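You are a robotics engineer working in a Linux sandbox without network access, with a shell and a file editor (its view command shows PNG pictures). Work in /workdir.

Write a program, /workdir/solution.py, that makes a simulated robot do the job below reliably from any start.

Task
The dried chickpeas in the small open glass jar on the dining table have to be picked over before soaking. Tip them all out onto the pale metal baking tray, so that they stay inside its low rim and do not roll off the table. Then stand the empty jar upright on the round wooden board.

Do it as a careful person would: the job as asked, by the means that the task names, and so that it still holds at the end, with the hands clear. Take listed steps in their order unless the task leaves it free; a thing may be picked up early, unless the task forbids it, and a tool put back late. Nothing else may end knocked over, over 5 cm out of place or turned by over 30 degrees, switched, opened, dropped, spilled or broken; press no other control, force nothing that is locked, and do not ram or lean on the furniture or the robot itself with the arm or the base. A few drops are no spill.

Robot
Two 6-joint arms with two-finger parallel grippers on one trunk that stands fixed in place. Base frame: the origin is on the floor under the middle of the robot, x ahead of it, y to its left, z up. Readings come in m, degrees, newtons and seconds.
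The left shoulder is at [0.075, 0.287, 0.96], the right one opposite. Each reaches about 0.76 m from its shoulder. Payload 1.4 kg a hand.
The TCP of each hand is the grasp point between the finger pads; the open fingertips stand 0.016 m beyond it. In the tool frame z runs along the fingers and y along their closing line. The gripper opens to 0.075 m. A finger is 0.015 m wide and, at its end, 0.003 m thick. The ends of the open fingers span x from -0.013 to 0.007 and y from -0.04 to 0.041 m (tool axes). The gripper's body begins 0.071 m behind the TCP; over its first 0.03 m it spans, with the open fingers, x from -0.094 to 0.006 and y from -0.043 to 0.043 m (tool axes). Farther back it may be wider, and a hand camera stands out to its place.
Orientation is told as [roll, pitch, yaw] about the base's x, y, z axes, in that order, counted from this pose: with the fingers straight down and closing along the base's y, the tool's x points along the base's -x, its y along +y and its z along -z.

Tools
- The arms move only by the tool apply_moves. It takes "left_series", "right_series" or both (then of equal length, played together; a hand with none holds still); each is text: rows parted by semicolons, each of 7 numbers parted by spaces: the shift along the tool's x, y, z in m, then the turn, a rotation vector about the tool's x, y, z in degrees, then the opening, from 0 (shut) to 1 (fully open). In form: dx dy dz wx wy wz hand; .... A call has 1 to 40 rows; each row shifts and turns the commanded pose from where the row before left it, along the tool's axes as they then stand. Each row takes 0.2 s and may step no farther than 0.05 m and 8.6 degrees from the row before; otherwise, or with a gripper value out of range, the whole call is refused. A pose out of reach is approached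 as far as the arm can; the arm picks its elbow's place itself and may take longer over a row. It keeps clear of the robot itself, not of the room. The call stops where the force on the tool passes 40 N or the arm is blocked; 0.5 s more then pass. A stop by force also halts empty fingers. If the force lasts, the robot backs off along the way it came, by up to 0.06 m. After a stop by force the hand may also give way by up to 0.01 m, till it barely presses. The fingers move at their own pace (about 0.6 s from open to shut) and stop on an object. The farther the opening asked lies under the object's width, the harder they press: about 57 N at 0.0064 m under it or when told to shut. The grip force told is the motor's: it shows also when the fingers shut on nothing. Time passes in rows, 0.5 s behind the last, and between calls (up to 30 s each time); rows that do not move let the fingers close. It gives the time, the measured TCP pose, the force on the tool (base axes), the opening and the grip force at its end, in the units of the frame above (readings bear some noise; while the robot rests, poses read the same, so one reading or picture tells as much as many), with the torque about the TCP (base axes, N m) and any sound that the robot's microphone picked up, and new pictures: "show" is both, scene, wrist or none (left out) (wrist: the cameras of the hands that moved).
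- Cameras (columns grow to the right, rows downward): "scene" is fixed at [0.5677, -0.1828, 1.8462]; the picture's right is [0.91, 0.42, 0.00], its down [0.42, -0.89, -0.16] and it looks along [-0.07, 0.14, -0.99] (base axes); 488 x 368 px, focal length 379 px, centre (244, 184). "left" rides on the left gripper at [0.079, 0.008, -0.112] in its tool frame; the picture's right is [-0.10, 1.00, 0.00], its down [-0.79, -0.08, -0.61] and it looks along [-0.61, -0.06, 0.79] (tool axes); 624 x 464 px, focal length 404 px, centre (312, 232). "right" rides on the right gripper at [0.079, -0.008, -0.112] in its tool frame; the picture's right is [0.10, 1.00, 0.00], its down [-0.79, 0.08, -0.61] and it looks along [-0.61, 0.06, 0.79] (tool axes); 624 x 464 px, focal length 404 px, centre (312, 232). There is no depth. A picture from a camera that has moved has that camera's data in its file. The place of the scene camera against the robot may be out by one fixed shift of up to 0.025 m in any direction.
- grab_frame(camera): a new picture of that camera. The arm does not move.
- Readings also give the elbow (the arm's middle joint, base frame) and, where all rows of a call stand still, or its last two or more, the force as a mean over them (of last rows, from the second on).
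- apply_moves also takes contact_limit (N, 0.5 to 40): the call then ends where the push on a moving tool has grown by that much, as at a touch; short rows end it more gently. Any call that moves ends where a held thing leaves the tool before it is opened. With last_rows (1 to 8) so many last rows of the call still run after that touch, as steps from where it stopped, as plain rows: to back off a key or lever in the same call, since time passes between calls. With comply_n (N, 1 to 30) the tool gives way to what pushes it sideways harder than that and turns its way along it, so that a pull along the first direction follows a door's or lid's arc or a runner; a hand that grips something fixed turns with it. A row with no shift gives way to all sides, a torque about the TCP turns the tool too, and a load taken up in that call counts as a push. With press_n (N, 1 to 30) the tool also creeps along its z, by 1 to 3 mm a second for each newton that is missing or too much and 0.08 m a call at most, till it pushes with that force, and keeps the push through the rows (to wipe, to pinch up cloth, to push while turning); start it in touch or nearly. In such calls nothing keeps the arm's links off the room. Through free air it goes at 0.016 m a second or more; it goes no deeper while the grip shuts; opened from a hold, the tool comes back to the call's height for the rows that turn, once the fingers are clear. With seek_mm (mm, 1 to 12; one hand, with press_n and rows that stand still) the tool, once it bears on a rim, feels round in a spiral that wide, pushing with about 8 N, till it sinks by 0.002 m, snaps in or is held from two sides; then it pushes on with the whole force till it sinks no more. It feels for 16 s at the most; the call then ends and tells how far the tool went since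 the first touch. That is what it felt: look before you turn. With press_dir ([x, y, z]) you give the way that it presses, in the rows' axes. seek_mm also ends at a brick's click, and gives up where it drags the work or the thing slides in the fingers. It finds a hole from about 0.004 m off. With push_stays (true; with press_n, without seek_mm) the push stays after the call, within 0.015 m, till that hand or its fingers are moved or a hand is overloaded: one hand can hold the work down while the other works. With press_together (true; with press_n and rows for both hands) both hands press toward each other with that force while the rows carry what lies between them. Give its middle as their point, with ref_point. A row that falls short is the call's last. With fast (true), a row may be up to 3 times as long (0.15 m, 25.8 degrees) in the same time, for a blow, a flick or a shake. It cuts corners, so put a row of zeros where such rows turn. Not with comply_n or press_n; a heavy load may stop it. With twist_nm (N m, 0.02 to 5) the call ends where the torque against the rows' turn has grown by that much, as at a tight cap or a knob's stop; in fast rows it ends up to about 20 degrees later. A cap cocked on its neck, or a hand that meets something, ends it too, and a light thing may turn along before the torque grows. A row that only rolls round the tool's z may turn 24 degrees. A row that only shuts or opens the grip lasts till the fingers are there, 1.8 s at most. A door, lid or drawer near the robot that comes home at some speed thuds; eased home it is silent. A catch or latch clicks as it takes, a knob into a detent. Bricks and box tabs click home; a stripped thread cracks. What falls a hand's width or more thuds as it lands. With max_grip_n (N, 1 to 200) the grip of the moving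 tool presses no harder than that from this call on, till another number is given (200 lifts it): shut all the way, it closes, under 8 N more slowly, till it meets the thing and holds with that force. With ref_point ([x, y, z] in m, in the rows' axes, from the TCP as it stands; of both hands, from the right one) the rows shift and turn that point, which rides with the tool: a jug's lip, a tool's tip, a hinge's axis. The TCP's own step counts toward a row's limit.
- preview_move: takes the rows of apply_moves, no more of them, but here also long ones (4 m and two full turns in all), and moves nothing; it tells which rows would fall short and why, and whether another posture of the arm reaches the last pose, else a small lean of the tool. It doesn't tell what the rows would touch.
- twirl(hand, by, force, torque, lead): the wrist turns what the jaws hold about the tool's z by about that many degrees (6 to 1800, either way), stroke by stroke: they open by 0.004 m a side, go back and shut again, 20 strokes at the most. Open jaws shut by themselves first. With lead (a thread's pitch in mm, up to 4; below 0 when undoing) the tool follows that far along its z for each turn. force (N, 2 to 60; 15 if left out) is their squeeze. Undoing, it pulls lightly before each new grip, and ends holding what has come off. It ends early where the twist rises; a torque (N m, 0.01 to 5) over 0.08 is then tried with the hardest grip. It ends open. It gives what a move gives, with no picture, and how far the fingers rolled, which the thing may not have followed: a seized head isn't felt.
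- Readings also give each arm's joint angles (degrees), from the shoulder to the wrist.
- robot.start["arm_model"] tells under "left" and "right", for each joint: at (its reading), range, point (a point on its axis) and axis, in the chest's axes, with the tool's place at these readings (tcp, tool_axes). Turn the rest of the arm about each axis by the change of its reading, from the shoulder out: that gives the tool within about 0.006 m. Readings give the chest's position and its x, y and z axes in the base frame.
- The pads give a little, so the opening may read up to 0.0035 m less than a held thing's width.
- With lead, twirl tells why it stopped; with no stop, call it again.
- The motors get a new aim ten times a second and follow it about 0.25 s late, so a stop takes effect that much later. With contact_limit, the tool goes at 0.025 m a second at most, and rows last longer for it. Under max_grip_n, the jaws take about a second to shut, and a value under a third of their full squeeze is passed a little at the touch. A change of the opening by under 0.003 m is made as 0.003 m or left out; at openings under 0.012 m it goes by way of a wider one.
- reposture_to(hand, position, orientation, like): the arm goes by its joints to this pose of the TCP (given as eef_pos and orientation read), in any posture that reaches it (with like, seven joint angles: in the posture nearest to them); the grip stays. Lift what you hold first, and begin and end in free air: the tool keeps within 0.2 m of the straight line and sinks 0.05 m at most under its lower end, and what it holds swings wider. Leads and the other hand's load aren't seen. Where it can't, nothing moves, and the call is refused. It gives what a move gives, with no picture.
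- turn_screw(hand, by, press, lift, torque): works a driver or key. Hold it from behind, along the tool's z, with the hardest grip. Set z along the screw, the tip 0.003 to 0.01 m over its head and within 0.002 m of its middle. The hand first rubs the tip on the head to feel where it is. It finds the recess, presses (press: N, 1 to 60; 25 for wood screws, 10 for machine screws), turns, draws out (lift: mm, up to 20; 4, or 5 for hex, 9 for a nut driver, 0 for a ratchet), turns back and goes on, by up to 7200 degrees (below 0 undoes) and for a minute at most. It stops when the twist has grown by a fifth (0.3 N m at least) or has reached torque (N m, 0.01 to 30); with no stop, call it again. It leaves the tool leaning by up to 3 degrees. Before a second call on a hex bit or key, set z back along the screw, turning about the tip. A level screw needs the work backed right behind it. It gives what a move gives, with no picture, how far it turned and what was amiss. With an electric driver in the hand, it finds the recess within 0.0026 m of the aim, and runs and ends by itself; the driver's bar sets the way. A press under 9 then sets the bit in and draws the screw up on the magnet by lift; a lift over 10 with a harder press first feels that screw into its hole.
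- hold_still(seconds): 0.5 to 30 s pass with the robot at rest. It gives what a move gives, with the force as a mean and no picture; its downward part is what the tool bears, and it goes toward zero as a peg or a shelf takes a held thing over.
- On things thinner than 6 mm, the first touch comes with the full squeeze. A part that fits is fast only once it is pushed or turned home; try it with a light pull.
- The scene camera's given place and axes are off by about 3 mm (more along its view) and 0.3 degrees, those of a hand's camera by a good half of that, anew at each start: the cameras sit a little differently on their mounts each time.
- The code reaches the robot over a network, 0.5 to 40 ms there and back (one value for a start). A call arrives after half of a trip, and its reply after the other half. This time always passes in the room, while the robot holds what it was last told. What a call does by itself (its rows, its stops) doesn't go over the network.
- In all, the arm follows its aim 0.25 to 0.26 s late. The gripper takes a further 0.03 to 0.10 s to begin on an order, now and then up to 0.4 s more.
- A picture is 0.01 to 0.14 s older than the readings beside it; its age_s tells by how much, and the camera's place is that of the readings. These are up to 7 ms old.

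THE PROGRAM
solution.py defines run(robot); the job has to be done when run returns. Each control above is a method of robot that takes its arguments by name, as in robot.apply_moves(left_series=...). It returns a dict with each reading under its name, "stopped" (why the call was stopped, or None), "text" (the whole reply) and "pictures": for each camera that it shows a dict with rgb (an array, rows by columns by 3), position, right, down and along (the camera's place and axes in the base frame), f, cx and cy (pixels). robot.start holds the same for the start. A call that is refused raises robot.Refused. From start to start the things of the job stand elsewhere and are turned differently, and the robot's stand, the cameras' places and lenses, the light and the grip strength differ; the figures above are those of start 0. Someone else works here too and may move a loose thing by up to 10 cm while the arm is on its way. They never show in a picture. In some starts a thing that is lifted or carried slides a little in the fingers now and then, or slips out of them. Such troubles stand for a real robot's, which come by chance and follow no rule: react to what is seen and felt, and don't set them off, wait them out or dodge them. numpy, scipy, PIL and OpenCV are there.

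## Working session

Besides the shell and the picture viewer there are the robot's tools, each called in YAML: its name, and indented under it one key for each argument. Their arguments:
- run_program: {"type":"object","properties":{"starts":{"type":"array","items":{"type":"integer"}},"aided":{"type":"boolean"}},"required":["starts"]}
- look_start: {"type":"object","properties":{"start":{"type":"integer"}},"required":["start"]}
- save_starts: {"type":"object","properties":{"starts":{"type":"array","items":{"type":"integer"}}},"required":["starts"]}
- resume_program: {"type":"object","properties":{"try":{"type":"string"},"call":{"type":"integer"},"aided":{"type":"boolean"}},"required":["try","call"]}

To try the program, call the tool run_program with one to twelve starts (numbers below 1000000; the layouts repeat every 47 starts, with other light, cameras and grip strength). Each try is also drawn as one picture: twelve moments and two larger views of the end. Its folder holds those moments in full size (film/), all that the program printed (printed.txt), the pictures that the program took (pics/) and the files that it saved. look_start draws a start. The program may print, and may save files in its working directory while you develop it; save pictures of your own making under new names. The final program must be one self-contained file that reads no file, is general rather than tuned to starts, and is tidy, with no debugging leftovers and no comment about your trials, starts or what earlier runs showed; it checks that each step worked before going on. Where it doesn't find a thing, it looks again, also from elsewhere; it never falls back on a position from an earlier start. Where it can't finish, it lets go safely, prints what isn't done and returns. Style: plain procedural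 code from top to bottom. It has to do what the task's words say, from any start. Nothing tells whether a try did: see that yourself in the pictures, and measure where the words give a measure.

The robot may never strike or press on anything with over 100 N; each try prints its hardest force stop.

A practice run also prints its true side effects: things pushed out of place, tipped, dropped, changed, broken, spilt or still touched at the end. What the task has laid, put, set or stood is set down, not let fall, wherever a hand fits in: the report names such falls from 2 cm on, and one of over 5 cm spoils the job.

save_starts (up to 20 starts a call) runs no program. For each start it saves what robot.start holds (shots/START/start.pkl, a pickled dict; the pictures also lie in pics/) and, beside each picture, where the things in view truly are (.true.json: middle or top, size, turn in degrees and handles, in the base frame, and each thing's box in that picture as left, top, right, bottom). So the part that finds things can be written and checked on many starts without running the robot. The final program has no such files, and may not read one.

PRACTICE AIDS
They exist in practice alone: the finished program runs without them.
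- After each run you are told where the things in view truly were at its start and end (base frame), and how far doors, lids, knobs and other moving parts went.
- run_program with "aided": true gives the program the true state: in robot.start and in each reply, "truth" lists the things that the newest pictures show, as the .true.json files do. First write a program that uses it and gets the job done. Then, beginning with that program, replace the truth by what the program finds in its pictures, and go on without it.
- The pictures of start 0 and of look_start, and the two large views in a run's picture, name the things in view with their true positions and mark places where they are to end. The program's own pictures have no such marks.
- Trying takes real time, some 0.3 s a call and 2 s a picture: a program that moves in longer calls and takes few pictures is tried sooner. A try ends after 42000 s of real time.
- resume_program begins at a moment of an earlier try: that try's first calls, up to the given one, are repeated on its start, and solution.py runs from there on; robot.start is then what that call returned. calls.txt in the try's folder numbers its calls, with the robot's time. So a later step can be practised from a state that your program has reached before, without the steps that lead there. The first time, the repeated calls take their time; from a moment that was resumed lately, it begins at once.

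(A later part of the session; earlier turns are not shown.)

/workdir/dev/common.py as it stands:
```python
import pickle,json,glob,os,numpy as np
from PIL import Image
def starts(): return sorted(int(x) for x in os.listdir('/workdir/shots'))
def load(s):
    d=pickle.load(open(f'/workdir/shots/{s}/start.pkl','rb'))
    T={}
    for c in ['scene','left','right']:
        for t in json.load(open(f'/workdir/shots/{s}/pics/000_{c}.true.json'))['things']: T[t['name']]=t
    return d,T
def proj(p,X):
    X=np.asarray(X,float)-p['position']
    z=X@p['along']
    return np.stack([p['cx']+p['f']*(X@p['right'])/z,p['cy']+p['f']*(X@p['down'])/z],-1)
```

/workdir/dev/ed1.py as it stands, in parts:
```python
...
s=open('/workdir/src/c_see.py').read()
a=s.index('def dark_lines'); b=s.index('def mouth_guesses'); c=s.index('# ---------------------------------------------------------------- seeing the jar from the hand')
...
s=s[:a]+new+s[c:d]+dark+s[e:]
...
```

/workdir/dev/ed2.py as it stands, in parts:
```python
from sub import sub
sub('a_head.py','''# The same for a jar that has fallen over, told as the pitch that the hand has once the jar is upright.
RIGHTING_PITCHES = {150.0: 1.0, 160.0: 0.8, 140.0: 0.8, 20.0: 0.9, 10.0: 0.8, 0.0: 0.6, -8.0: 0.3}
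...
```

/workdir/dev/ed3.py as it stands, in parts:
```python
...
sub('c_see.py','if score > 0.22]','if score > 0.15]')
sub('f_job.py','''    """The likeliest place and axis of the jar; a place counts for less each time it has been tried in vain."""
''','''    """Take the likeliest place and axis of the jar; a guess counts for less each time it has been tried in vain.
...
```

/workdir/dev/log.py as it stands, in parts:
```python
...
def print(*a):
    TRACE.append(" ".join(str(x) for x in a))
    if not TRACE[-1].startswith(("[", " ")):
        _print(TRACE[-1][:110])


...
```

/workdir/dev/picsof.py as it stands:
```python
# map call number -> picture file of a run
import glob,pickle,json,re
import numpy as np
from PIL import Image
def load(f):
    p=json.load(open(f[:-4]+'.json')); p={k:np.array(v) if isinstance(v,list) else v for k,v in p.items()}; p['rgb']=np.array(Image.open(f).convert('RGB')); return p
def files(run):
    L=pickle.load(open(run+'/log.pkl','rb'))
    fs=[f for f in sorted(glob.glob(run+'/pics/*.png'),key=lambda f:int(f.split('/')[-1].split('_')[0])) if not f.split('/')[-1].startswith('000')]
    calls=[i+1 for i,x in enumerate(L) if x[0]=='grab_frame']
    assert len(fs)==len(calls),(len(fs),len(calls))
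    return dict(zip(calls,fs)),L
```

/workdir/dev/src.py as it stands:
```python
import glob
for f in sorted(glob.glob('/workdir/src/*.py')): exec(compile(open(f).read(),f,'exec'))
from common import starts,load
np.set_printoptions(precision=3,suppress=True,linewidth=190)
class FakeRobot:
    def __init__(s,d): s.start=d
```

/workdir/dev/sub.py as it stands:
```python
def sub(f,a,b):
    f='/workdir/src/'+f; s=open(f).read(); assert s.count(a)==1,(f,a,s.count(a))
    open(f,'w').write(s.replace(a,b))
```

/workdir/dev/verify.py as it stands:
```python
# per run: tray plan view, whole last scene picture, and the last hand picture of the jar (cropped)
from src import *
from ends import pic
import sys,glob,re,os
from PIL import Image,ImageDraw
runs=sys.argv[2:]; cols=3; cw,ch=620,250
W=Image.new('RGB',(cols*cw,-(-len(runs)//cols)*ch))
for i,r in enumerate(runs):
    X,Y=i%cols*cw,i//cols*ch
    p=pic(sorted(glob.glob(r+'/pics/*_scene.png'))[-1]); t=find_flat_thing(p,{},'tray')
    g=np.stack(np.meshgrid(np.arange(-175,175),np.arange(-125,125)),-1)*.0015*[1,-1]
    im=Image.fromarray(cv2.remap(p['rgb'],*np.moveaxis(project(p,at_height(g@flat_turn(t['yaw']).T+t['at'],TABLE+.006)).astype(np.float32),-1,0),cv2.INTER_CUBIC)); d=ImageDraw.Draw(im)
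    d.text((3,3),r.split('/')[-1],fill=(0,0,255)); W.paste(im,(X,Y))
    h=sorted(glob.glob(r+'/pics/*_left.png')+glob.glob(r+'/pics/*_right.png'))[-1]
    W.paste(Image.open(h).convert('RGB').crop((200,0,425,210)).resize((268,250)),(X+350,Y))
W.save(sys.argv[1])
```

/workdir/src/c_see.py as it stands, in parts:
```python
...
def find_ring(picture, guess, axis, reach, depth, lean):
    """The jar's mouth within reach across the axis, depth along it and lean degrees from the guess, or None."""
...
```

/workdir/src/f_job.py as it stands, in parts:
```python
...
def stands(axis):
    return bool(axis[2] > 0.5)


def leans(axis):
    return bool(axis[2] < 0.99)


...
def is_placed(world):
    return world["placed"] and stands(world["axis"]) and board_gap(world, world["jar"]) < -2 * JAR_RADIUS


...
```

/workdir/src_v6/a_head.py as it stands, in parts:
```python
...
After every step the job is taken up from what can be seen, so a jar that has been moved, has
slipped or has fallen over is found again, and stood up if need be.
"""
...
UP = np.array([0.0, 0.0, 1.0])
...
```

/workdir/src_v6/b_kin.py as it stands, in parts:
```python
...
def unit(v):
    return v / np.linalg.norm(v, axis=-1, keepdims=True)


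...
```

```bash
cd /workdir/dev && cat > t_ring4.py <<'E'
from src import *
from picsof import load
import pickle,multiprocessing as mp
cv2.setNumThreads(1)
S=pickle.load(open('ringset.pkl','rb'))
def f(s):
    ax=UP if s['k']==0 or not s['ref'] else unit(s['ref'][1]+0.3*UP)
    return find_ring(load(s['file']),np.array(s['guess']),ax,s['reach'],0.025,14)
with mp.Pool(2) as p: R=p.map(f,S)
pickle.dump(R,open('ring_e.pkl','wb'))
E
time python3 t_ring4.py; python3 t_ring3.py d e
```

```text
== d
152 hover  n 75 none 0 dist med 5.0 max 16.1 axis med 1.4 >6: 6 >10: 2 sup mean 0.93 min 0.68 | unref n 8 found 4 (old 3) weak 0
152 near   n 75 none 0 dist med 2.3 max 7.9 axis med 1.0 >6: 0 >10: 0 sup mean 0.97 min 0.88 | unref n 2 found 2 (old 1) weak 1
70+ hover  n 44 none 0 dist med 4.8 max 9.3 axis med 0.6 >6: 0 >10: 0 sup mean 0.97 min 0.82 | unref n 76 found 32 (old 34) weak 3
70+ near   n 44 none 0 dist med 2.2 max 4.7 axis med 0.3 >6: 0 >10: 0 sup mean 0.95 min 0.79 | unref n 29 found 21 (old 21) weak 1
flat hover n 32 none 0 dist med 5.2 max 11.6 axis med 0.4 >6: 0 >10: 0 sup mean 0.90 min 0.61 | unref n 30 found 17 (old 15) weak 4
flat near  n 32 none 0 dist med 2.4 max 8.8 axis med 0.3 >6: 0 >10: 0 sup mean 0.81 min 0.60 | unref n 13 found 9 (old 7) weak 4
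== e
152 hover  n 75 none 0 dist med 5.0 max 16.1 axis med 1.4 >6: 5 >10: 1 sup mean 0.93 min 0.68 | unref n 8 found 4 (old 3) weak 0
152 near   n 75 none 0 dist med 2.3 max 7.8 axis med 0.9 >6: 0 >10: 0 sup mean 0.97 min 0.88 | unref n 2 found 2 (old 1) weak 1
70+ hover  n 44 none 0 dist med 4.8 max 9.3 axis med 0.6 >6: 0 >10: 0 sup mean 0.97 min 0.82 | unref n 76 found 29 (old 34) weak 0
70+ near   n 44 none 0 dist med 2.1 max 4.7 axis med 0.3 >6: 0 >10: 0 sup mean 0.95 min 0.79 | unref n 29 found 19 (old 21) weak 1
flat hover n 32 none 0 dist med 5.2 max 11.6 axis med 0.5 >6: 0 >10: 0 sup mean 0.90 min 0.62 | unref n 30 found 17 (old 15) weak 4
flat near  n 32 none 0 dist med 2.4 max 8.8 axis med 0.3 >6: 0 >10: 0 sup mean 0.81 min 0.58 | unref n 13 found 9 (old 7) weak 3
real	1m34.911s
user	2m59.212s
sys	0m3.977s
```

```bash
cd /workdir/dev && python3 - <<'E'
from src import *
from picsof import load
import pickle
S=pickle.load(open('ringset.pkl','rb')); D=pickle.load(open('ring_d.pkl','rb')); E=pickle.load(open('ring_e.pkl','rb'))
for s,d,e in zip(S,D,E):
    if (d is None)!=(e is None):
        r=d or e
        print(s['file'][8:],s['k'],s['pitch'],'old' if d else 'new',r['centre']-s['guess'],r['axis'],round(r['support'],2),round(unit(load(s['file'])['position']-r['centre'])@r['axis'],2))
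E
```

```text
024_start488/pics/179_left.png 0 70.0 old [ 0.033  0.081 -0.004] [0.12  0.312 0.942] 0.51 0.64
025_start495/pics/072_left.png 1 70.0 old [ 0.034 -0.064 -0.   ] [0.007 0.039 0.999] 0.71 0.52
026_start506/pics/071_left.png 1 70.0 old [ 0.016 -0.065  0.001] [-0.038  0.048  0.998] 0.76 0.53
027_start537/pics/168_right.png 0 70.0 old [-0.033  0.    -0.001] [0.474 0.054 0.879] 0.56 0.51
027_start537/pics/232_right.png 0 80.0 old [ 0.011 -0.039  0.006] [ 0.359 -0.051  0.932] 0.6 0.55
```

```bash
cd /workdir/dev && python3 - <<'E'
from sub import sub
sub('a_head.py','''slipped or has fallen over is found again, and stood up if need be.''','''slipped, leans on a rim or has fallen over is found again, and stood up if need be.''')
E
cd .. && dev/build.sh && awk 'length>120{print FILENAME": "FNR": "length}' solution.py; wc -l solution.py; python3 - <<'E'
import ast,re
s=open('/workdir/solution.py').read(); t=ast.parse(s)
names=[n.id for n in ast.walk(t) if isinstance(n,ast.Name) and isinstance(n.ctx,ast.Load)]
for n in t.body:
    d=[]
    if isinstance(n,ast.FunctionDef): d=[n.name]
    if isinstance(n,ast.Assign): d=[x.id for tt in n.targets for x in ast.walk(tt) if isinstance(x,ast.Name)]
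    if isinstance(n,(ast.Import,ast.ImportFrom)): d=[a.asname or a.name for a in n.names]
    for x in d:
        if x not in names and x!='run': print('unused',x)
for f in ast.walk(t):
    if isinstance(f,ast.FunctionDef):
        loads={n.id for n in ast.walk(f) if isinstance(n,ast.Name) and isinstance(n.ctx,ast.Load)}
        st={n.id for n in ast.walk(f) if isinstance(n,ast.Name) and isinstance(n.ctx,ast.Store)}|{a.arg for a in f.args.args}
        for x in st-loads-{'_'}: print('unused local',f.name,x)
print(re.findall(r'open\(|truth|pickle|import os|time\.',s))
E
sed -n '/^def stands/,/^def close_in_lying/p' solution.py
```

```text
1302 solution.py
[]
def stands(axis):
    return bool(axis[2] > 0.5)


def leans(axis):
    return bool(axis[2] < 0.99)


def jar_seen(world, xy, axis=UP):
    world.update(jar=xy, last_seen=xy, axis=axis, seen=True)


def jar_lost(world, xy):
    world.update(jar=None, last_seen=xy)


# ---------------------------------------------------------------- taking the jar and setting it down

def lean_of(sight):
    """The hand leans against its readings; the standing jar shows by how much."""
    return turn_onto(sight["axis"], unit(sight["up"]))


def sight_mouth(arm, sight, reach, lean=14):
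    """Look for the standing jar's mouth near where it was sighted; gives its place and its axis, or None."""
    tcp = measured_pose(arm)[0]
    guess = tcp + lean_of(sight) @ (sight["mouth"] - tcp)
    ring = find_ring(take_picture(arm, arm["hand"]), guess, unit(sight["up"]), reach, 0.025, lean)
    return ring and (ring["centre"] - tcp, ring["axis"])


def look_for_leaning(arm, world, mouth):
    """A jar that has come down on the edge of the tray or the board leans there; note it if it is seen so."""
    if min(abs(tray_gap(world, mouth[:2])), abs(board_gap(world, mouth[:2]))) > 0.08:
        return
    picture = take_picture(arm, arm["hand"])
    rings = (find_ring(picture, mouth, unit(UP + 0.4 * way), 0.06, 0.025, 20) for way in heading(np.arange(0, 360, 60)))
    ring = max(filter(None, rings), key=lambda r: r["support"], default=None)
    if ring and ring["support"] > 0.7:
        jar_seen(world, ring["centre"][:2], ring["axis"])
        raise Trouble("the jar leans on a rim")


def track_jar(arm, world, sight, reach):
    """Take a new sight of the jar from above it; it has to stand about where the grip was planned for."""
    seen = sight_mouth(arm, sight, reach)
    if not seen:
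        look_for_leaning(arm, world, sight["mouth"])
        world["jar"] = None
        raise Trouble("the jar is not where it was expected")
    sight["up"] = sight["up"] + seen[1]
    sight["mouth"] = measured_pose(arm)[0] + lean_of(sight).T @ seen[0]
    jar_seen(world, sight["mouth"][:2], sight["axis"])
    if np.linalg.norm(world["jar"] - sight["planned"]) > 0.045:
        raise Trouble("the jar stands elsewhere")


def hover_over(arm, world, pitch):
    """Look at the standing jar from above it; gives the grip's tool axes, the hand's way back and the sight."""
    foot, axis = foot_at(world, world["jar"]), world["axis"]
    axes, back = grip_axes(best_grip(arm, foot, pitch, axis=axis)[0], pitch, axis)
    sight = {"mouth": foot + JAR_HEIGHT * UP, "axis": axis, "up": 0.3 * axis, "planned": foot[:2]}
    travel(arm, sight["mouth"] - axes @ seat(pitch) + HOVER * back, axes)
    track_jar(arm, world, sight, 0.12)
    return axes, back, sight


def close_in(arm, world, pitch):
    """Bring the open fingers around the jar's neck, guided by the hand camera."""
    axes, back, sight = hover_over(arm, world, pitch)
    grasp = -axes @ seat(pitch)
    for _ in range(4):
        slide(arm, sight["mouth"] + grasp + NEAR * back, lean_of(sight) @ axes, 0.01, mended_lead(arm))
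        track_jar(arm, world, sight, 0.06)
        aside = np.linalg.norm(np.cross(sight["mouth"] + grasp - measured_pose(arm)[0], back))
        if aside < 0.003:
            break
    if aside > 0.007:
        raise Trouble("the hand does not come to rest over the jar")

    for _ in range(4):
        slide(arm, sight["mouth"] + grasp, lean_of(sight) @ axes, 0.008, mended_lead(arm))
        tcp, seen = measured_pose(arm)[0], sight_mouth(arm, sight, 0.025, 30)
        if seen:
            mouth = tcp + lean_of(sight).T @ seen[0]
            if np.linalg.norm(mouth[:2] - world["jar"]) > 0.011 or seen[1] @ unit(sight["up"]) < np.cos(0.2):
                raise Trouble("the jar gives way to the fingers")
            sight["mouth"] = mouth
        miss = np.linalg.norm((sight["mouth"] + grasp - tcp) * [1, 1, 1.5])
        if miss < 0.004:
            break
    if miss > 0.014:
        raise Trouble("the fingers do not get down around the jar's neck")
    arm.update(pitch=pitch, mouth=seat(pitch), jar_axis=axes.T @ sight["axis"], skew=axes.T @ lean_of(sight) @ axes)


def close_in_lying(arm, world, pitch):
```

```bash
cd /workdir/dev && python3 - <<'E'
from sub import sub
sub('f_job.py','''world["placed"] and stands(world["axis"]) and board_gap''','''world["placed"] and not leans(world["axis"]) and board_gap''')
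E
cd .. && rm -rf src_v6 && cp -r src src_v6 && dev/build.sh log && python3 -c "import solution"
```

```text
(no output)
```

run_program:
  starts: [600,601,602,603,604,605,606,607,608,609,610,611]

```text
start 600: the program ran to its end; ended at 124 s after 91 calls; force stops 0; side effects: none; picture: runs/046_start600/film.png
truly, at the start (base frame, m): jelly jar middle [0.322, -0.044, 0.8], turned 125.0 degrees; baking tray middle [0.672, -0.149, 0.764], turned 45.0 degrees; round serving board middle [0.438, 0.198, 0.763], turned 45.0 degrees
truly, at the end (base frame, m): jelly jar middle [0.452, 0.19, 0.816], turned 160.0 degrees; baking tray middle [0.672, -0.149, 0.764], turned 45.0 degrees; round serving board middle [0.438, 0.198, 0.763], turned 45.0 degrees; wicker flower vase middle [0.436, 0.583, 0.919], turned 45.0 degrees
Done: the chickpeas lie on the tray and the empty jar stands on the board.

start 601: the program ran to its end; ended at 124 s after 87 calls; force stops 0; side effects: none; picture: runs/046_start601/film.png
truly, at the start (base frame, m): jelly jar middle [0.42, -0.033, 0.8], turned 129.0 degrees; baking tray middle [0.742, -0.148, 0.764], turned 45.0 degrees; round serving board middle [0.509, 0.198, 0.763], turned 45.0 degrees; far table leaf middle [0.414, 0.4, 0.72], slid to 0.0 (shut 0.0, open 0.3)
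truly, at the end (base frame, m): jelly jar middle [0.511, 0.184, 0.816], turned 164.0 degrees; baking tray middle [0.742, -0.148, 0.764], turned 45.0 degrees; round serving board middle [0.509, 0.198, 0.763], turned 45.0 degrees; wicker flower vase middle [0.506, 0.583, 0.919], turned 45.0 degrees
truly, parts that move: far table leaf slides from 0 (shut) to 300 (open) mm: 0 at the start, 0 to 0 on the way, 0 at the end
Done: the chickpeas lie on the tray and the empty jar stands on the board.

start 602: the program ran to its end; ended at 121 s after 94 calls; force stops 0; side effects: none; picture: runs/046_start602/film.png
truly, at the start (base frame, m): jelly jar middle [0.411, -0.023, 0.8], turned 160.0 degrees; baking tray middle [0.672, -0.078, 0.764], turned 45.0 degrees; round serving board middle [0.438, 0.269, 0.763], turned 45.0 degrees; far table leaf middle [0.343, 0.47, 0.72], slid to 0.0 (shut 0.0, open 0.3)
truly, at the end (base frame, m): jelly jar middle [0.431, 0.268, 0.816], turned -180.0 degrees; baking tray middle [0.672, -0.078, 0.764], turned 45.0 degrees; round serving board middle [0.438, 0.269, 0.763], turned 45.0 degrees; wicker flower vase middle [0.436, 0.654, 0.919], turned 45.0 degrees
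truly, parts that move: far table leaf slides from 0 (shut) to 300 (open) mm: 0 at the start, 0 to 0 on the way, 0 at the end
Done: the chickpeas lie on the tray and the empty jar stands on the board.

start 603: the program ran to its end; ended at 584 s after 301 calls; force stops 0; side effects: none; picture: runs/046_start603/film.png
truly, at the start (base frame, m): jelly jar middle [0.344, 0.003, 0.8], turned -21.0 degrees; baking tray middle [0.707, -0.113, 0.764], turned 45.0 degrees; round serving board middle [0.474, 0.233, 0.763], turned 45.0 degrees; far table leaf middle [0.378, 0.435, 0.72], slid to 0.0 (shut 0.0, open 0.3)
truly, at the end (base frame, m): jelly jar middle [0.48, 0.223, 0.816], turned 156.0 degrees; baking tray middle [0.715, -0.124, 0.764], turned 46.0 degrees; round serving board middle [0.474, 0.233, 0.763], turned 45.0 degrees; wicker flower vase middle [0.471, 0.618, 0.919], turned 45.0 degrees
truly, parts that move: far table leaf slides from 0 (shut) to 300 (open) mm: 0 at the start, 0 to 0 on the way, 0 at the end; near table leaf slides from 0 (shut) to 300 (open) mm: 0 at the start, 0 to 0 on the way, 0 at the end
Taking the job up again: the left arm was stopped: stopped in row 5 (left hand): the held thing left the tool;
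Taking the job up again: no jar lies where it was expected
Taking the job up again: the jar is not where it was expected
Taking the job up again: the jar is not where it was expected
Taking the job up again: the jar is not where it was expected
Taking the job up again: no jar lies where it was expected
Taking the job up again: the jar is not where it was expected
Taking the job up again: the jar is not where it was expected
Taking the job up again: the jar is not where it was expected
Taking the job up again: the jar is not where it was expected
Taking the job up again: the jar is not where it was expected
Taking the job up again: the jar is not where it was expected
Taking the job up again: the jar lies the other way round
Taking the job up again: the fingers missed the jar's neck
Taking the job up again: the jar is not where it was expected
Taking the job up again: the jar is not where it was expected
Taking the job up again: the jar is not where it was expected
Taking the job up again: the jar is not where it was expected
Taking the job up again: the jar is not where it was expected
Taking the job up again: the jar is not where it was expected
Taking the job up again: the jar is not where it was expected
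Taking the job up again: the jar is not where it was expected
Taking the job up again: the jar is not where it was expected
Taking the job up again: the jar is not where it was expected
Taking the job up again: the jar is not where it was expected
Taking the job up again: the jar is not where it was expected
Taking the job up again: no jar lies where it was expected
Taking the job up again: the jar is not where it was expected
Taking the job up again: the jar is not where it was expected
Taking the job up again: the jar is not where it was expected
Taking the job up again: the jar is not where it was expected
Taking the job up again: the jar is not where it was expected
Taking the job up again: the jar is not where it was expected
Taking the job up again: the jar is not where it was expected
Done: the chickpeas lie on the tray and the empty jar stands on the board.

start 604: the program ran to its end; ended at 119 s after 89 calls; force stops 0; side effects: none; picture: runs/046_start604/film.png
truly, at the start (base frame, m): jelly jar middle [0.337, -0.009, 0.8], turned 102.0 degrees; baking tray middle [0.672, -0.149, 0.764], turned 45.0 degrees; round serving board middle [0.438, 0.198, 0.763], turned 45.0 degrees; wicker flower vase middle [0.436, 0.583, 0.919], turned 45.0 degrees
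truly, at the end (base frame, m): jelly jar middle [0.448, 0.187, 0.816], turned 124.0 degrees; baking tray middle [0.672, -0.149, 0.764], turned 45.0 degrees; round serving board middle [0.438, 0.198, 0.763], turned 45.0 degrees; wicker flower vase middle [0.436, 0.583, 0.919], turned 45.0 degrees
Done: the chickpeas lie on the tray and the empty jar stands on the board.

start 605: the program ran to its end; ended at 152 s after 115 calls; force stops 0; side effects: none; picture: runs/046_start605/film.png
truly, at the start (base frame, m): jelly jar middle [0.404, 0.154, 0.8], turned 33.0 degrees; baking tray middle [0.57, -0.23, 0.764], turned 0.0 degrees; round serving board middle [0.65, 0.18, 0.763], turned 0.0 degrees
truly, at the end (base frame, m): jelly jar middle [0.62, 0.208, 0.816], turned 30.0 degrees; baking tray middle [0.57, -0.23, 0.764], turned 0.0 degrees; round serving board middle [0.65, 0.18, 0.763], turned 0.0 degrees
truly, parts that move: far table leaf slides from 0 (shut) to 300 (open) mm: 0 at the start, 0 to 0 on the way, 0 at the end; near table leaf slides from 0 (shut) to 300 (open) mm: 0 at the start, 0 to 0 on the way, 0 at the end
Done: the chickpeas lie on the tray and the empty jar stands on the board.

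start 606: the program ran to its end; ended at 143 s after 100 calls; force stops 0; side effects: none; picture: runs/046_start606/film.png
truly, at the start (base frame, m): jelly jar middle [0.449, -0.097, 0.8], turned 115.0 degrees; baking tray middle [0.707, -0.113, 0.764], turned 45.0 degrees; round serving board middle [0.474, 0.233, 0.763], turned 45.0 degrees
truly, at the end (base frame, m): jelly jar middle [0.483, 0.218, 0.816], turned 156.0 degrees; baking tray middle [0.707, -0.113, 0.764], turned 45.0 degrees; round serving board middle [0.474, 0.233, 0.763], turned 45.0 degrees; wicker flower vase middle [0.471, 0.618, 0.919], turned 45.0 degrees
truly, parts that move: far table leaf slides from 0 (shut) to 300 (open) mm: 0 at the start, 0 to 0 on the way, 0 at the end; near table leaf slides from 0 (shut) to 300 (open) mm: 0 at the start, 0 to 0 on the way, 0 at the end
Taking the job up again: the jar is not where it was expected
Done: the chickpeas lie on the tray and the empty jar stands on the board.

start 607: the program ran to its end; ended at 124 s after 89 calls; force stops 0; side effects: none; picture: runs/046_start607/film.png
truly, at the start (base frame, m): jelly jar middle [0.358, 0.064, 0.8], turned 40.0 degrees; baking tray middle [0.742, -0.078, 0.764], turned 45.0 degrees; round serving board middle [0.509, 0.269, 0.763], turned 45.0 degrees; far table leaf middle [0.414, 0.47, 0.72], slid to 0.0 (shut 0.0, open 0.3)
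truly, at the end (base frame, m): jelly jar middle [0.498, 0.251, 0.816], turned 64.0 degrees; baking tray middle [0.742, -0.078, 0.764], turned 45.0 degrees; round serving board middle [0.509, 0.269, 0.763], turned 45.0 degrees; wicker flower vase middle [0.506, 0.654, 0.919], turned 45.0 degrees
truly, parts that move: far table leaf slides from 0 (shut) to 300 (open) mm: 0 at the start, 0 to 0 on the way, 0 at the end
Done: the chickpeas lie on the tray and the empty jar stands on the board.

start 608: the program ran to its end; ended at 177 s after 128 calls; force stops 0; side effects: none; picture: runs/046_start608/film.png
truly, at the start (base frame, m): jelly jar middle [0.213, -0.229, 0.8], turned 20.0 degrees; baking tray middle [0.37, -0.53, 0.764], turned 0.0 degrees; round serving board middle [0.45, -0.12, 0.763], turned 0.0 degrees; wicker flower vase middle [0.72, 0.154, 0.919], turned 0.0 degrees
truly, at the end (base frame, m): jelly jar middle [0.464, -0.121, 0.816], turned 20.0 degrees; baking tray middle [0.37, -0.53, 0.764], turned 0.0 degrees; round serving board middle [0.45, -0.12, 0.763], turned 0.0 degrees
Taking the job up again: the right arm was stopped: stopped in row 1 (right hand): the held thing left the too
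Done: the chickpeas lie on the tray and the empty jar stands on the board.

start 609: the program ran to its end; ended at 133 s after 98 calls; force stops 0; side effects: none; picture: runs/046_start609/film.png
truly, at the start (base frame, m): jelly jar middle [0.392, 0.033, 0.8], turned -129.0 degrees; baking tray middle [0.742, -0.078, 0.764], turned 45.0 degrees; round serving board middle [0.509, 0.269, 0.763], turned 45.0 degrees
truly, at the end (base frame, m): jelly jar middle [0.503, 0.259, 0.816], turned -108.0 degrees; baking tray middle [0.742, -0.078, 0.764], turned 45.0 degrees; round serving board middle [0.509, 0.269, 0.763], turned 45.0 degrees; wicker flower vase middle [0.506, 0.654, 0.919], turned 45.0 degrees
Taking the job up again: the jar stands elsewhere
Done: the chickpeas lie on the tray and the empty jar stands on the board.

start 610: the program ran to its end; ended at 129 s after 98 calls; force stops 0; side effects: none; picture: runs/046_start610/film.png
truly, at the start (base frame, m): jelly jar middle [0.52, -0.068, 0.8], turned 48.0 degrees; baking tray middle [0.742, -0.149, 0.764], turned 45.0 degrees; round serving board middle [0.509, 0.198, 0.763], turned 45.0 degrees
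truly, at the end (base frame, m): jelly jar middle [0.523, 0.177, 0.816], turned 84.0 degrees; baking tray middle [0.742, -0.149, 0.764], turned 45.0 degrees; round serving board middle [0.509, 0.198, 0.763], turned 45.0 degrees; wicker flower vase middle [0.506, 0.583, 0.919], turned 45.0 degrees
truly, parts that move: near table leaf slides from 0 (shut) to 300 (open) mm: 0 at the start, 0 to 0 on the way, 0 at the end
Done: the chickpeas lie on the tray and the empty jar stands on the board.

start 611: the program ran to its end; ended at 124 s after 89 calls; force stops 0; side effects: none; picture: runs/046_start611/film.png
truly, at the start (base frame, m): jelly jar middle [0.523, -0.088, 0.8], turned -144.0 degrees; baking tray middle [0.742, -0.148, 0.764], turned 45.0 degrees; round serving board middle [0.509, 0.198, 0.763], turned 45.0 degrees
truly, at the end (base frame, m): jelly jar middle [0.513, 0.207, 0.816], turned -118.0 degrees; baking tray middle [0.742, -0.148, 0.764], turned 45.0 degrees; round serving board middle [0.509, 0.198, 0.763], turned 45.0 degrees; wicker flower vase middle [0.506, 0.583, 0.919], turned 45.0 degrees
truly, parts that move: far table leaf slides from 0 (shut) to 300 (open) mm: 0 at the start, 0 to 0 on the way, 0 at the end; near table leaf slides from 0 (shut) to 300 (open) mm: 0 at the start, 0 to 0 on the way, 0 at the end
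Done: the chickpeas lie on the tray and the empty jar stands on the board.
```

```bash
cd /workdir; awk '/held thing left/{p=1} p' runs/046_start603/trace.txt | grep -v "^\[.*t [0-9]\|board \[\|pea guesses\|carry\|ring None" | cut -c1-190 | head -230; cd dev; python3 verify.py ../pics/v046.png ../runs/046_*
```

```text
Taking the job up again: the left arm was stopped: stopped in row 5 (left hand): the held thing left the tool; the commanded pose is now the measured one
[77] grab_frame scene
    tray [ 0.7214 -0.1359] yaw 46 score 0.51
    changed guesses [(array([0.3318, 0.0029]), array([-0.9239, -0.3827,  0.    ])), (array([ 0.3198, -0.0031]), array([0., 0., 1.]))]
    guess [0.3318 0.0029] [-0.9239 -0.3827  0.    ]
    lying grip 4.0 ('right', 180.0)
 == PICK right 180.0 [0.3318 0.0029]
[79] grab_frame right
    lying 0.30 [ 0.3563 -0.0196  0.8034] heading -161 rise -6
    lying 0.27 [ 0.352  -0.0206  0.8142] heading 27 rise 5
Taking the job up again: no jar lies where it was expected
[81] grab_frame scene
    tray [ 0.7213 -0.136 ] yaw 46 score 0.51
    changed guesses [(array([0.3318, 0.0029]), array([-0.9239, -0.3827,  0.    ])), (array([ 0.3198, -0.0031]), array([0., 0., 1.]))]
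    guess [ 0.3198 -0.0031] [0. 0. 1.]
 == PICK left 80.0 [ 0.3198 -0.0031]
[83] grab_frame left
Taking the job up again: the jar is not where it was expected
[85] grab_frame scene
    tray [ 0.7215 -0.136 ] yaw 46 score 0.51
    changed guesses [(array([0.3318, 0.0029]), array([-0.9239, -0.3827,  0.    ])), (array([ 0.3198, -0.0031]), array([0., 0., 1.]))]
    guess [0.4318 0.0699] [0. 0. 1.]
 == PICK left 80.0 [0.4318 0.0699]
[87] grab_frame left
[88] grab_frame left
Taking the job up again: the jar is not where it was expected
[90] grab_frame scene
    tray [ 0.7214 -0.1359] yaw 46 score 0.51
    changed guesses [(array([0.3318, 0.0029]), array([-0.9239, -0.3827,  0.    ])), (array([ 0.3198, -0.0031]), array([0., 0., 1.]))]
    guess [0.5318 0.0699] [0. 0. 1.]
 == PICK left 70.0 [0.5318 0.0699]
[92] grab_frame left
[93] grab_frame left
Taking the job up again: the jar is not where it was expected
[95] grab_frame scene
    tray [ 0.7213 -0.136 ] yaw 46 score 0.51
    changed guesses [(array([0.3318, 0.0029]), array([-0.9239, -0.3827,  0.    ])), (array([ 0.3198, -0.0031]), array([0., 0., 1.]))]
    guess [0.3318 0.0029] [ 0.3827 -0.9239  0.    ]
    lying grip 8.0 ('right', 150.0)
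 == PICK right 150.0 [0.3318 0.0029]
[97] grab_frame right
    lying 0.31 [ 0.356  -0.0049  0.7928] heading -65 rise 2
    lying 0.29 [0.3378 0.04   0.7969] heading 106 rise -6
Taking the job up again: no jar lies where it was expected
[100] grab_frame scene
    tray [ 0.7214 -0.1359] yaw 46 score 0.51
    changed guesses [(array([0.3318, 0.0029]), array([-0.9239, -0.3827,  0.    ])), (array([ 0.3198, -0.0031]), array([0., 0., 1.]))]
    guess [0.4818 0.1565] [0. 0. 1.]
 == PICK left 80.0 [0.4818 0.1565]
[102] grab_frame left
Taking the job up again: the jar is not where it was expected
[104] grab_frame scene
    tray [ 0.7213 -0.1361] yaw 46 score 0.51
    changed guesses [(array([0.3318, 0.0029]), array([-0.9239, -0.3827,  0.    ])), (array([ 0.3198, -0.0031]), array([0., 0., 1.]))]
    guess [ 0.3198 -0.0031] [0. 0. 1.]
 == PICK left 70.0 [ 0.3198 -0.0031]
[106] grab_frame left
Taking the job up again: the jar is not where it was expected
[108] grab_frame scene
    tray [ 0.7213 -0.136 ] yaw 46 score 0.51
    changed guesses [(array([0.3318, 0.0029]), array([-0.9239, -0.3827,  0.    ])), (array([ 0.3198, -0.0031]), array([0., 0., 1.]))]
    guess [0.3818 0.1565] [0. 0. 1.]
 == PICK left 80.0 [0.3818 0.1565]
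[110] grab_frame left
[111] grab_frame left
Taking the job up again: the jar is not where it was expected
[113] grab_frame scene
    tray [ 0.7215 -0.1359] yaw 46 score 0.51
    changed guesses [(array([0.3318, 0.0029]), array([-0.9239, -0.3827,  0.    ])), (array([ 0.3198, -0.0031]), array([0., 0., 1.]))]
    guess [0.4318 0.0699] [0. 0. 1.]
 == PICK left 70.0 [0.4318 0.0699]
[115] grab_frame left
[116] grab_frame left
Taking the job up again: the jar is not where it was expected
[118] grab_frame scene
    tray [ 0.7213 -0.136 ] yaw 46 score 0.51
    changed guesses [(array([0.3318, 0.0029]), array([-0.9239, -0.3827,  0.    ])), (array([ 0.3198, -0.0031]), array([0., 0., 1.]))]
    guess [0.3318 0.0699] [0. 0. 1.]
 == PICK left 80.0 [0.3318 0.0699]
[120] grab_frame left
[121] grab_frame left
Taking the job up again: the jar is not where it was expected
[123] grab_frame scene
    tray [ 0.7213 -0.1358] yaw 46 score 0.51
    changed guesses [(array([0.3318, 0.0029]), array([-0.9239, -0.3827,  0.    ])), (array([ 0.3198, -0.0031]), array([0., 0., 1.]))]
    guess [0.5318 0.0699] [0. 0. 1.]
 == PICK left 60.0 [0.5318 0.0699]
[125] grab_frame left
[126] grab_frame left
Taking the job up again: the jar is not where it was expected
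[128] grab_frame scene
    tray [ 0.7214 -0.1358] yaw 46 score 0.51
    changed guesses [(array([0.3318, 0.0029]), array([-0.9239, -0.3827,  0.    ])), (array([ 0.3198, -0.0031]), array([0., 0., 1.]))]
    guess [0.3318 0.0029] [0.9239 0.3827 0.    ]
    lying grip 6.4 ('left', 10.0)
 == PICK left 10.0 [0.3318 0.0029]
[130] grab_frame left
    lying 0.33 [0.3159 0.0035 0.7886] heading 24 rise 3
    lying 0.47 [0.3183 0.0062 0.7876] heading -161 rise -1
Taking the job up again: the jar lies the other way round
[132] grab_frame scene
    tray [ 0.7214 -0.1359] yaw 46 score 0.51
    lying grip 1.6 ('left', 180.0)
 == PICK left 180.0 [0.3183 0.0062]
[134] grab_frame left
    lying 0.52 [0.3181 0.0053 0.7893] heading -161 rise -1
    lying 0.29 [0.3196 0.0045 0.7947] heading 29 rise 0
[136] grab_frame left
    lying 0.55 [0.3193 0.0071 0.7901] heading -161 rise -1
[138] grab_frame left
    lying 0.58 [0.3188 0.0079 0.7903] heading -161 rise -0
[140] grab_frame left
    lying 0.56 [0.3183 0.0082 0.7903] heading -161 rise -0
Taking the job up again: the fingers missed the jar's neck
[151] grab_frame scene
    tray [ 0.7213 -0.1359] yaw 46 score 0.51
    changed guesses [(array([0.3321, 0.0043]), array([-0.9239, -0.3827,  0.    ])), (array([ 0.3231, -0.0017]), array([0., 0., 1.]))]
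    guess [0.4181 0.0053] [0. 0. 1.]
 == PICK left 80.0 [0.4181 0.0053]
[153] grab_frame left
[154] grab_frame left
Taking the job up again: the jar is not where it was expected
[156] grab_frame scene
    tray [ 0.7214 -0.136 ] yaw 46 score 0.51
    changed guesses [(array([0.3321, 0.0043]), array([-0.9239, -0.3827,  0.    ])), (array([ 0.3231, -0.0017]), array([0., 0., 1.]))]
    guess [0.3681 0.0919] [0. 0. 1.]
 == PICK left 80.0 [0.3681 0.0919]
[158] grab_frame left
[159] grab_frame left
Taking the job up again: the jar is not where it was expected
[161] grab_frame scene
    tray [ 0.7214 -0.1359] yaw 46 score 0.51
    changed guesses [(array([0.3321, 0.0043]), array([-0.9239, -0.3827,  0.    ])), (array([ 0.3231, -0.0017]), array([0., 0., 1.]))]
    guess [0.2681 0.0919] [0. 0. 1.]
 == PICK left 80.0 [0.2681 0.0919]
[163] grab_frame left
Taking the job up again: the jar is not where it was expected
[165] grab_frame scene
    tray [ 0.7214 -0.1359] yaw 46 score 0.51
    changed guesses [(array([0.3321, 0.0043]), array([-0.9239, -0.3827,  0.    ])), (array([ 0.3231, -0.0017]), array([0., 0., 1.]))]
    guess [0.2181 0.0053] [0. 0. 1.]
 == PICK left 80.0 [0.2181 0.0053]
[167] grab_frame left
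Taking the job up again: the jar is not where it was expected
[169] grab_frame scene
    tray [ 0.7214 -0.1361] yaw 46 score 0.51
    changed guesses [(array([0.3321, 0.0043]), array([-0.9239, -0.3827,  0.    ])), (array([ 0.3231, -0.0017]), array([0., 0., 1.]))]
    guess [0.4181 0.0053] [0. 0. 1.]
 == PICK left 70.0 [0.4181 0.0053]
[171] grab_frame left
[172] grab_frame left
Taking the job up again: the jar is not where it was expected
[174] grab_frame scene
    tray [ 0.7213 -0.1358] yaw 46 score 0.51
    changed guesses [(array([0.3321, 0.0043]), array([-0.9239, -0.3827,  0.    ])), (array([ 0.3231, -0.0017]), array([0., 0., 1.]))]
    guess [ 0.2681 -0.0813] [0. 0. 1.]
 == PICK left 80.0 [ 0.2681 -0.0813]
[176] grab_frame left
Taking the job up again: the jar is not where it was expected
[178] grab_frame scene
    tray [ 0.7215 -0.1359] yaw 46 score 0.51
    changed guesses [(array([0.3321, 0.0043]), array([-0.9239, -0.3827,  0.    ])), (array([ 0.3231, -0.0017]), array([0., 0., 1.]))]
    guess [0.3681 0.0919] [0. 0. 1.]
 == PICK left 70.0 [0.3681 0.0919]
[180] grab_frame left
[181] grab_frame left
Taking the job up again: the jar is not where it was expected
[183] grab_frame scene
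    tray [ 0.7215 -0.1361] yaw 46 score 0.51
    changed guesses [(array([0.3321, 0.0043]), array([-0.9239, -0.3827,  0.    ])), (array([ 0.3231, -0.0017]), array([0., 0., 1.]))]
    guess [ 0.3231 -0.0017] [0. 0. 1.]
 == PICK left 80.0 [ 0.3231 -0.0017]
[185] grab_frame left
Taking the job up again: the jar is not where it was expected
[187] grab_frame scene
    tray [ 0.7215 -0.1359] yaw 46 score 0.51
    changed guesses [(array([0.3321, 0.0043]), array([-0.9239, -0.3827,  0.    ])), (array([ 0.3231, -0.0017]), array([0., 0., 1.]))]
    guess [ 0.3681 -0.0813] [0. 0. 1.]
 == PICK left 70.0 [ 0.3681 -0.0813]
[189] grab_frame left
Taking the job up again: the jar is not where it was expected
[191] grab_frame scene
    tray [ 0.7214 -0.136 ] yaw 46 score 0.51
    changed guesses [(array([0.3321, 0.0043]), array([-0.9239, -0.3827,  0.    ])), (array([ 0.3231, -0.0017]), array([0., 0., 1.]))]
    guess [0.2681 0.0919] [0. 0. 1.]
 == PICK left 70.0 [0.2681 0.0919]
[193] grab_frame left
Taking the job up again: the jar is not where it was expected
[195] grab_frame scene
    tray [ 0.7214 -0.1359] yaw 46 score 0.51
    changed guesses [(array([0.3321, 0.0043]), array([-0.9239, -0.3827,  0.    ])), (array([ 0.3231, -0.0017]), array([0., 0., 1.]))]
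    guess [0.2181 0.0053] [0. 0. 1.]
 == PICK left 90.0 [0.2181 0.0053]
[197] grab_frame left
Taking the job up again: the jar is not where it was expected
[199] grab_frame scene
    tray [ 0.7215 -0.136 ] yaw 46 score 0.51
    changed guesses [(array([0.3321, 0.0043]), array([-0.9239, -0.3827,  0.    ])), (array([ 0.3231, -0.0017]), array([0., 0., 1.]))]
    guess [0.4181 0.0053] [0. 0. 1.]
 == PICK left 80.0 [0.4181 0.0053]
[201] grab_frame left
[202] grab_frame left
Taking the job up again: the jar is not where it was expected
[204] grab_frame scene
    tray [ 0.7215 -0.136 ] yaw 46 score 0.51
    changed guesses [(array([0.3321, 0.0043]), array([-0.9239, -0.3827,  0.    ])), (array([ 0.3231, -0.0017]), array([0., 0., 1.]))]
    guess [0.3321 0.0043] [-0.3827  0.9239  0.    ]
    lying grip 8.0 ('left', 150.0)
 == PICK left 150.0 [0.3321 0.0043]
[206] grab_frame left
    lying 0.31 [0.3318 0.0136 0.7779] heading 113 rise -1
    lying 0.29 [ 0.342  -0.0202  0.8024] heading -68 rise -1
Taking the job up again: no jar lies where it was expected
[209] grab_frame scene
    tray [ 0.7213 -0.1359] yaw 46 score 0.51
    changed guesses [(array([0.3321, 0.0043]), array([-0.9239, -0.3827,  0.    ])), (array([ 0.3231, -0.0017]), array([0., 0., 1.]))]
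    guess [ 0.2681 -0.0813] [0. 0. 1.]
 == PICK left 70.0 [ 0.2681 -0.0813]
[211] grab_frame left
Taking the job up again: the jar is not where it was expected
[213] grab_frame scene
    tray [ 0.7213 -0.136 ] yaw 46 score 0.51
    changed guesses [(array([0.3321, 0.0043]), array([-0.9239, -0.3827,  0.    ])), (array([ 0.3231, -0.0017]), array([0., 0., 1.]))]
    guess [0.3681 0.0919] [0. 0. 1.]
 == PICK left 80.0 [0.3681 0.0919]
[215] grab_frame left
[216] grab_frame left
Taking the job up again: the jar is not where it was expected
[218] grab_frame scene
    tray [ 0.7213 -0.136 ] yaw 46 score 0.51
```

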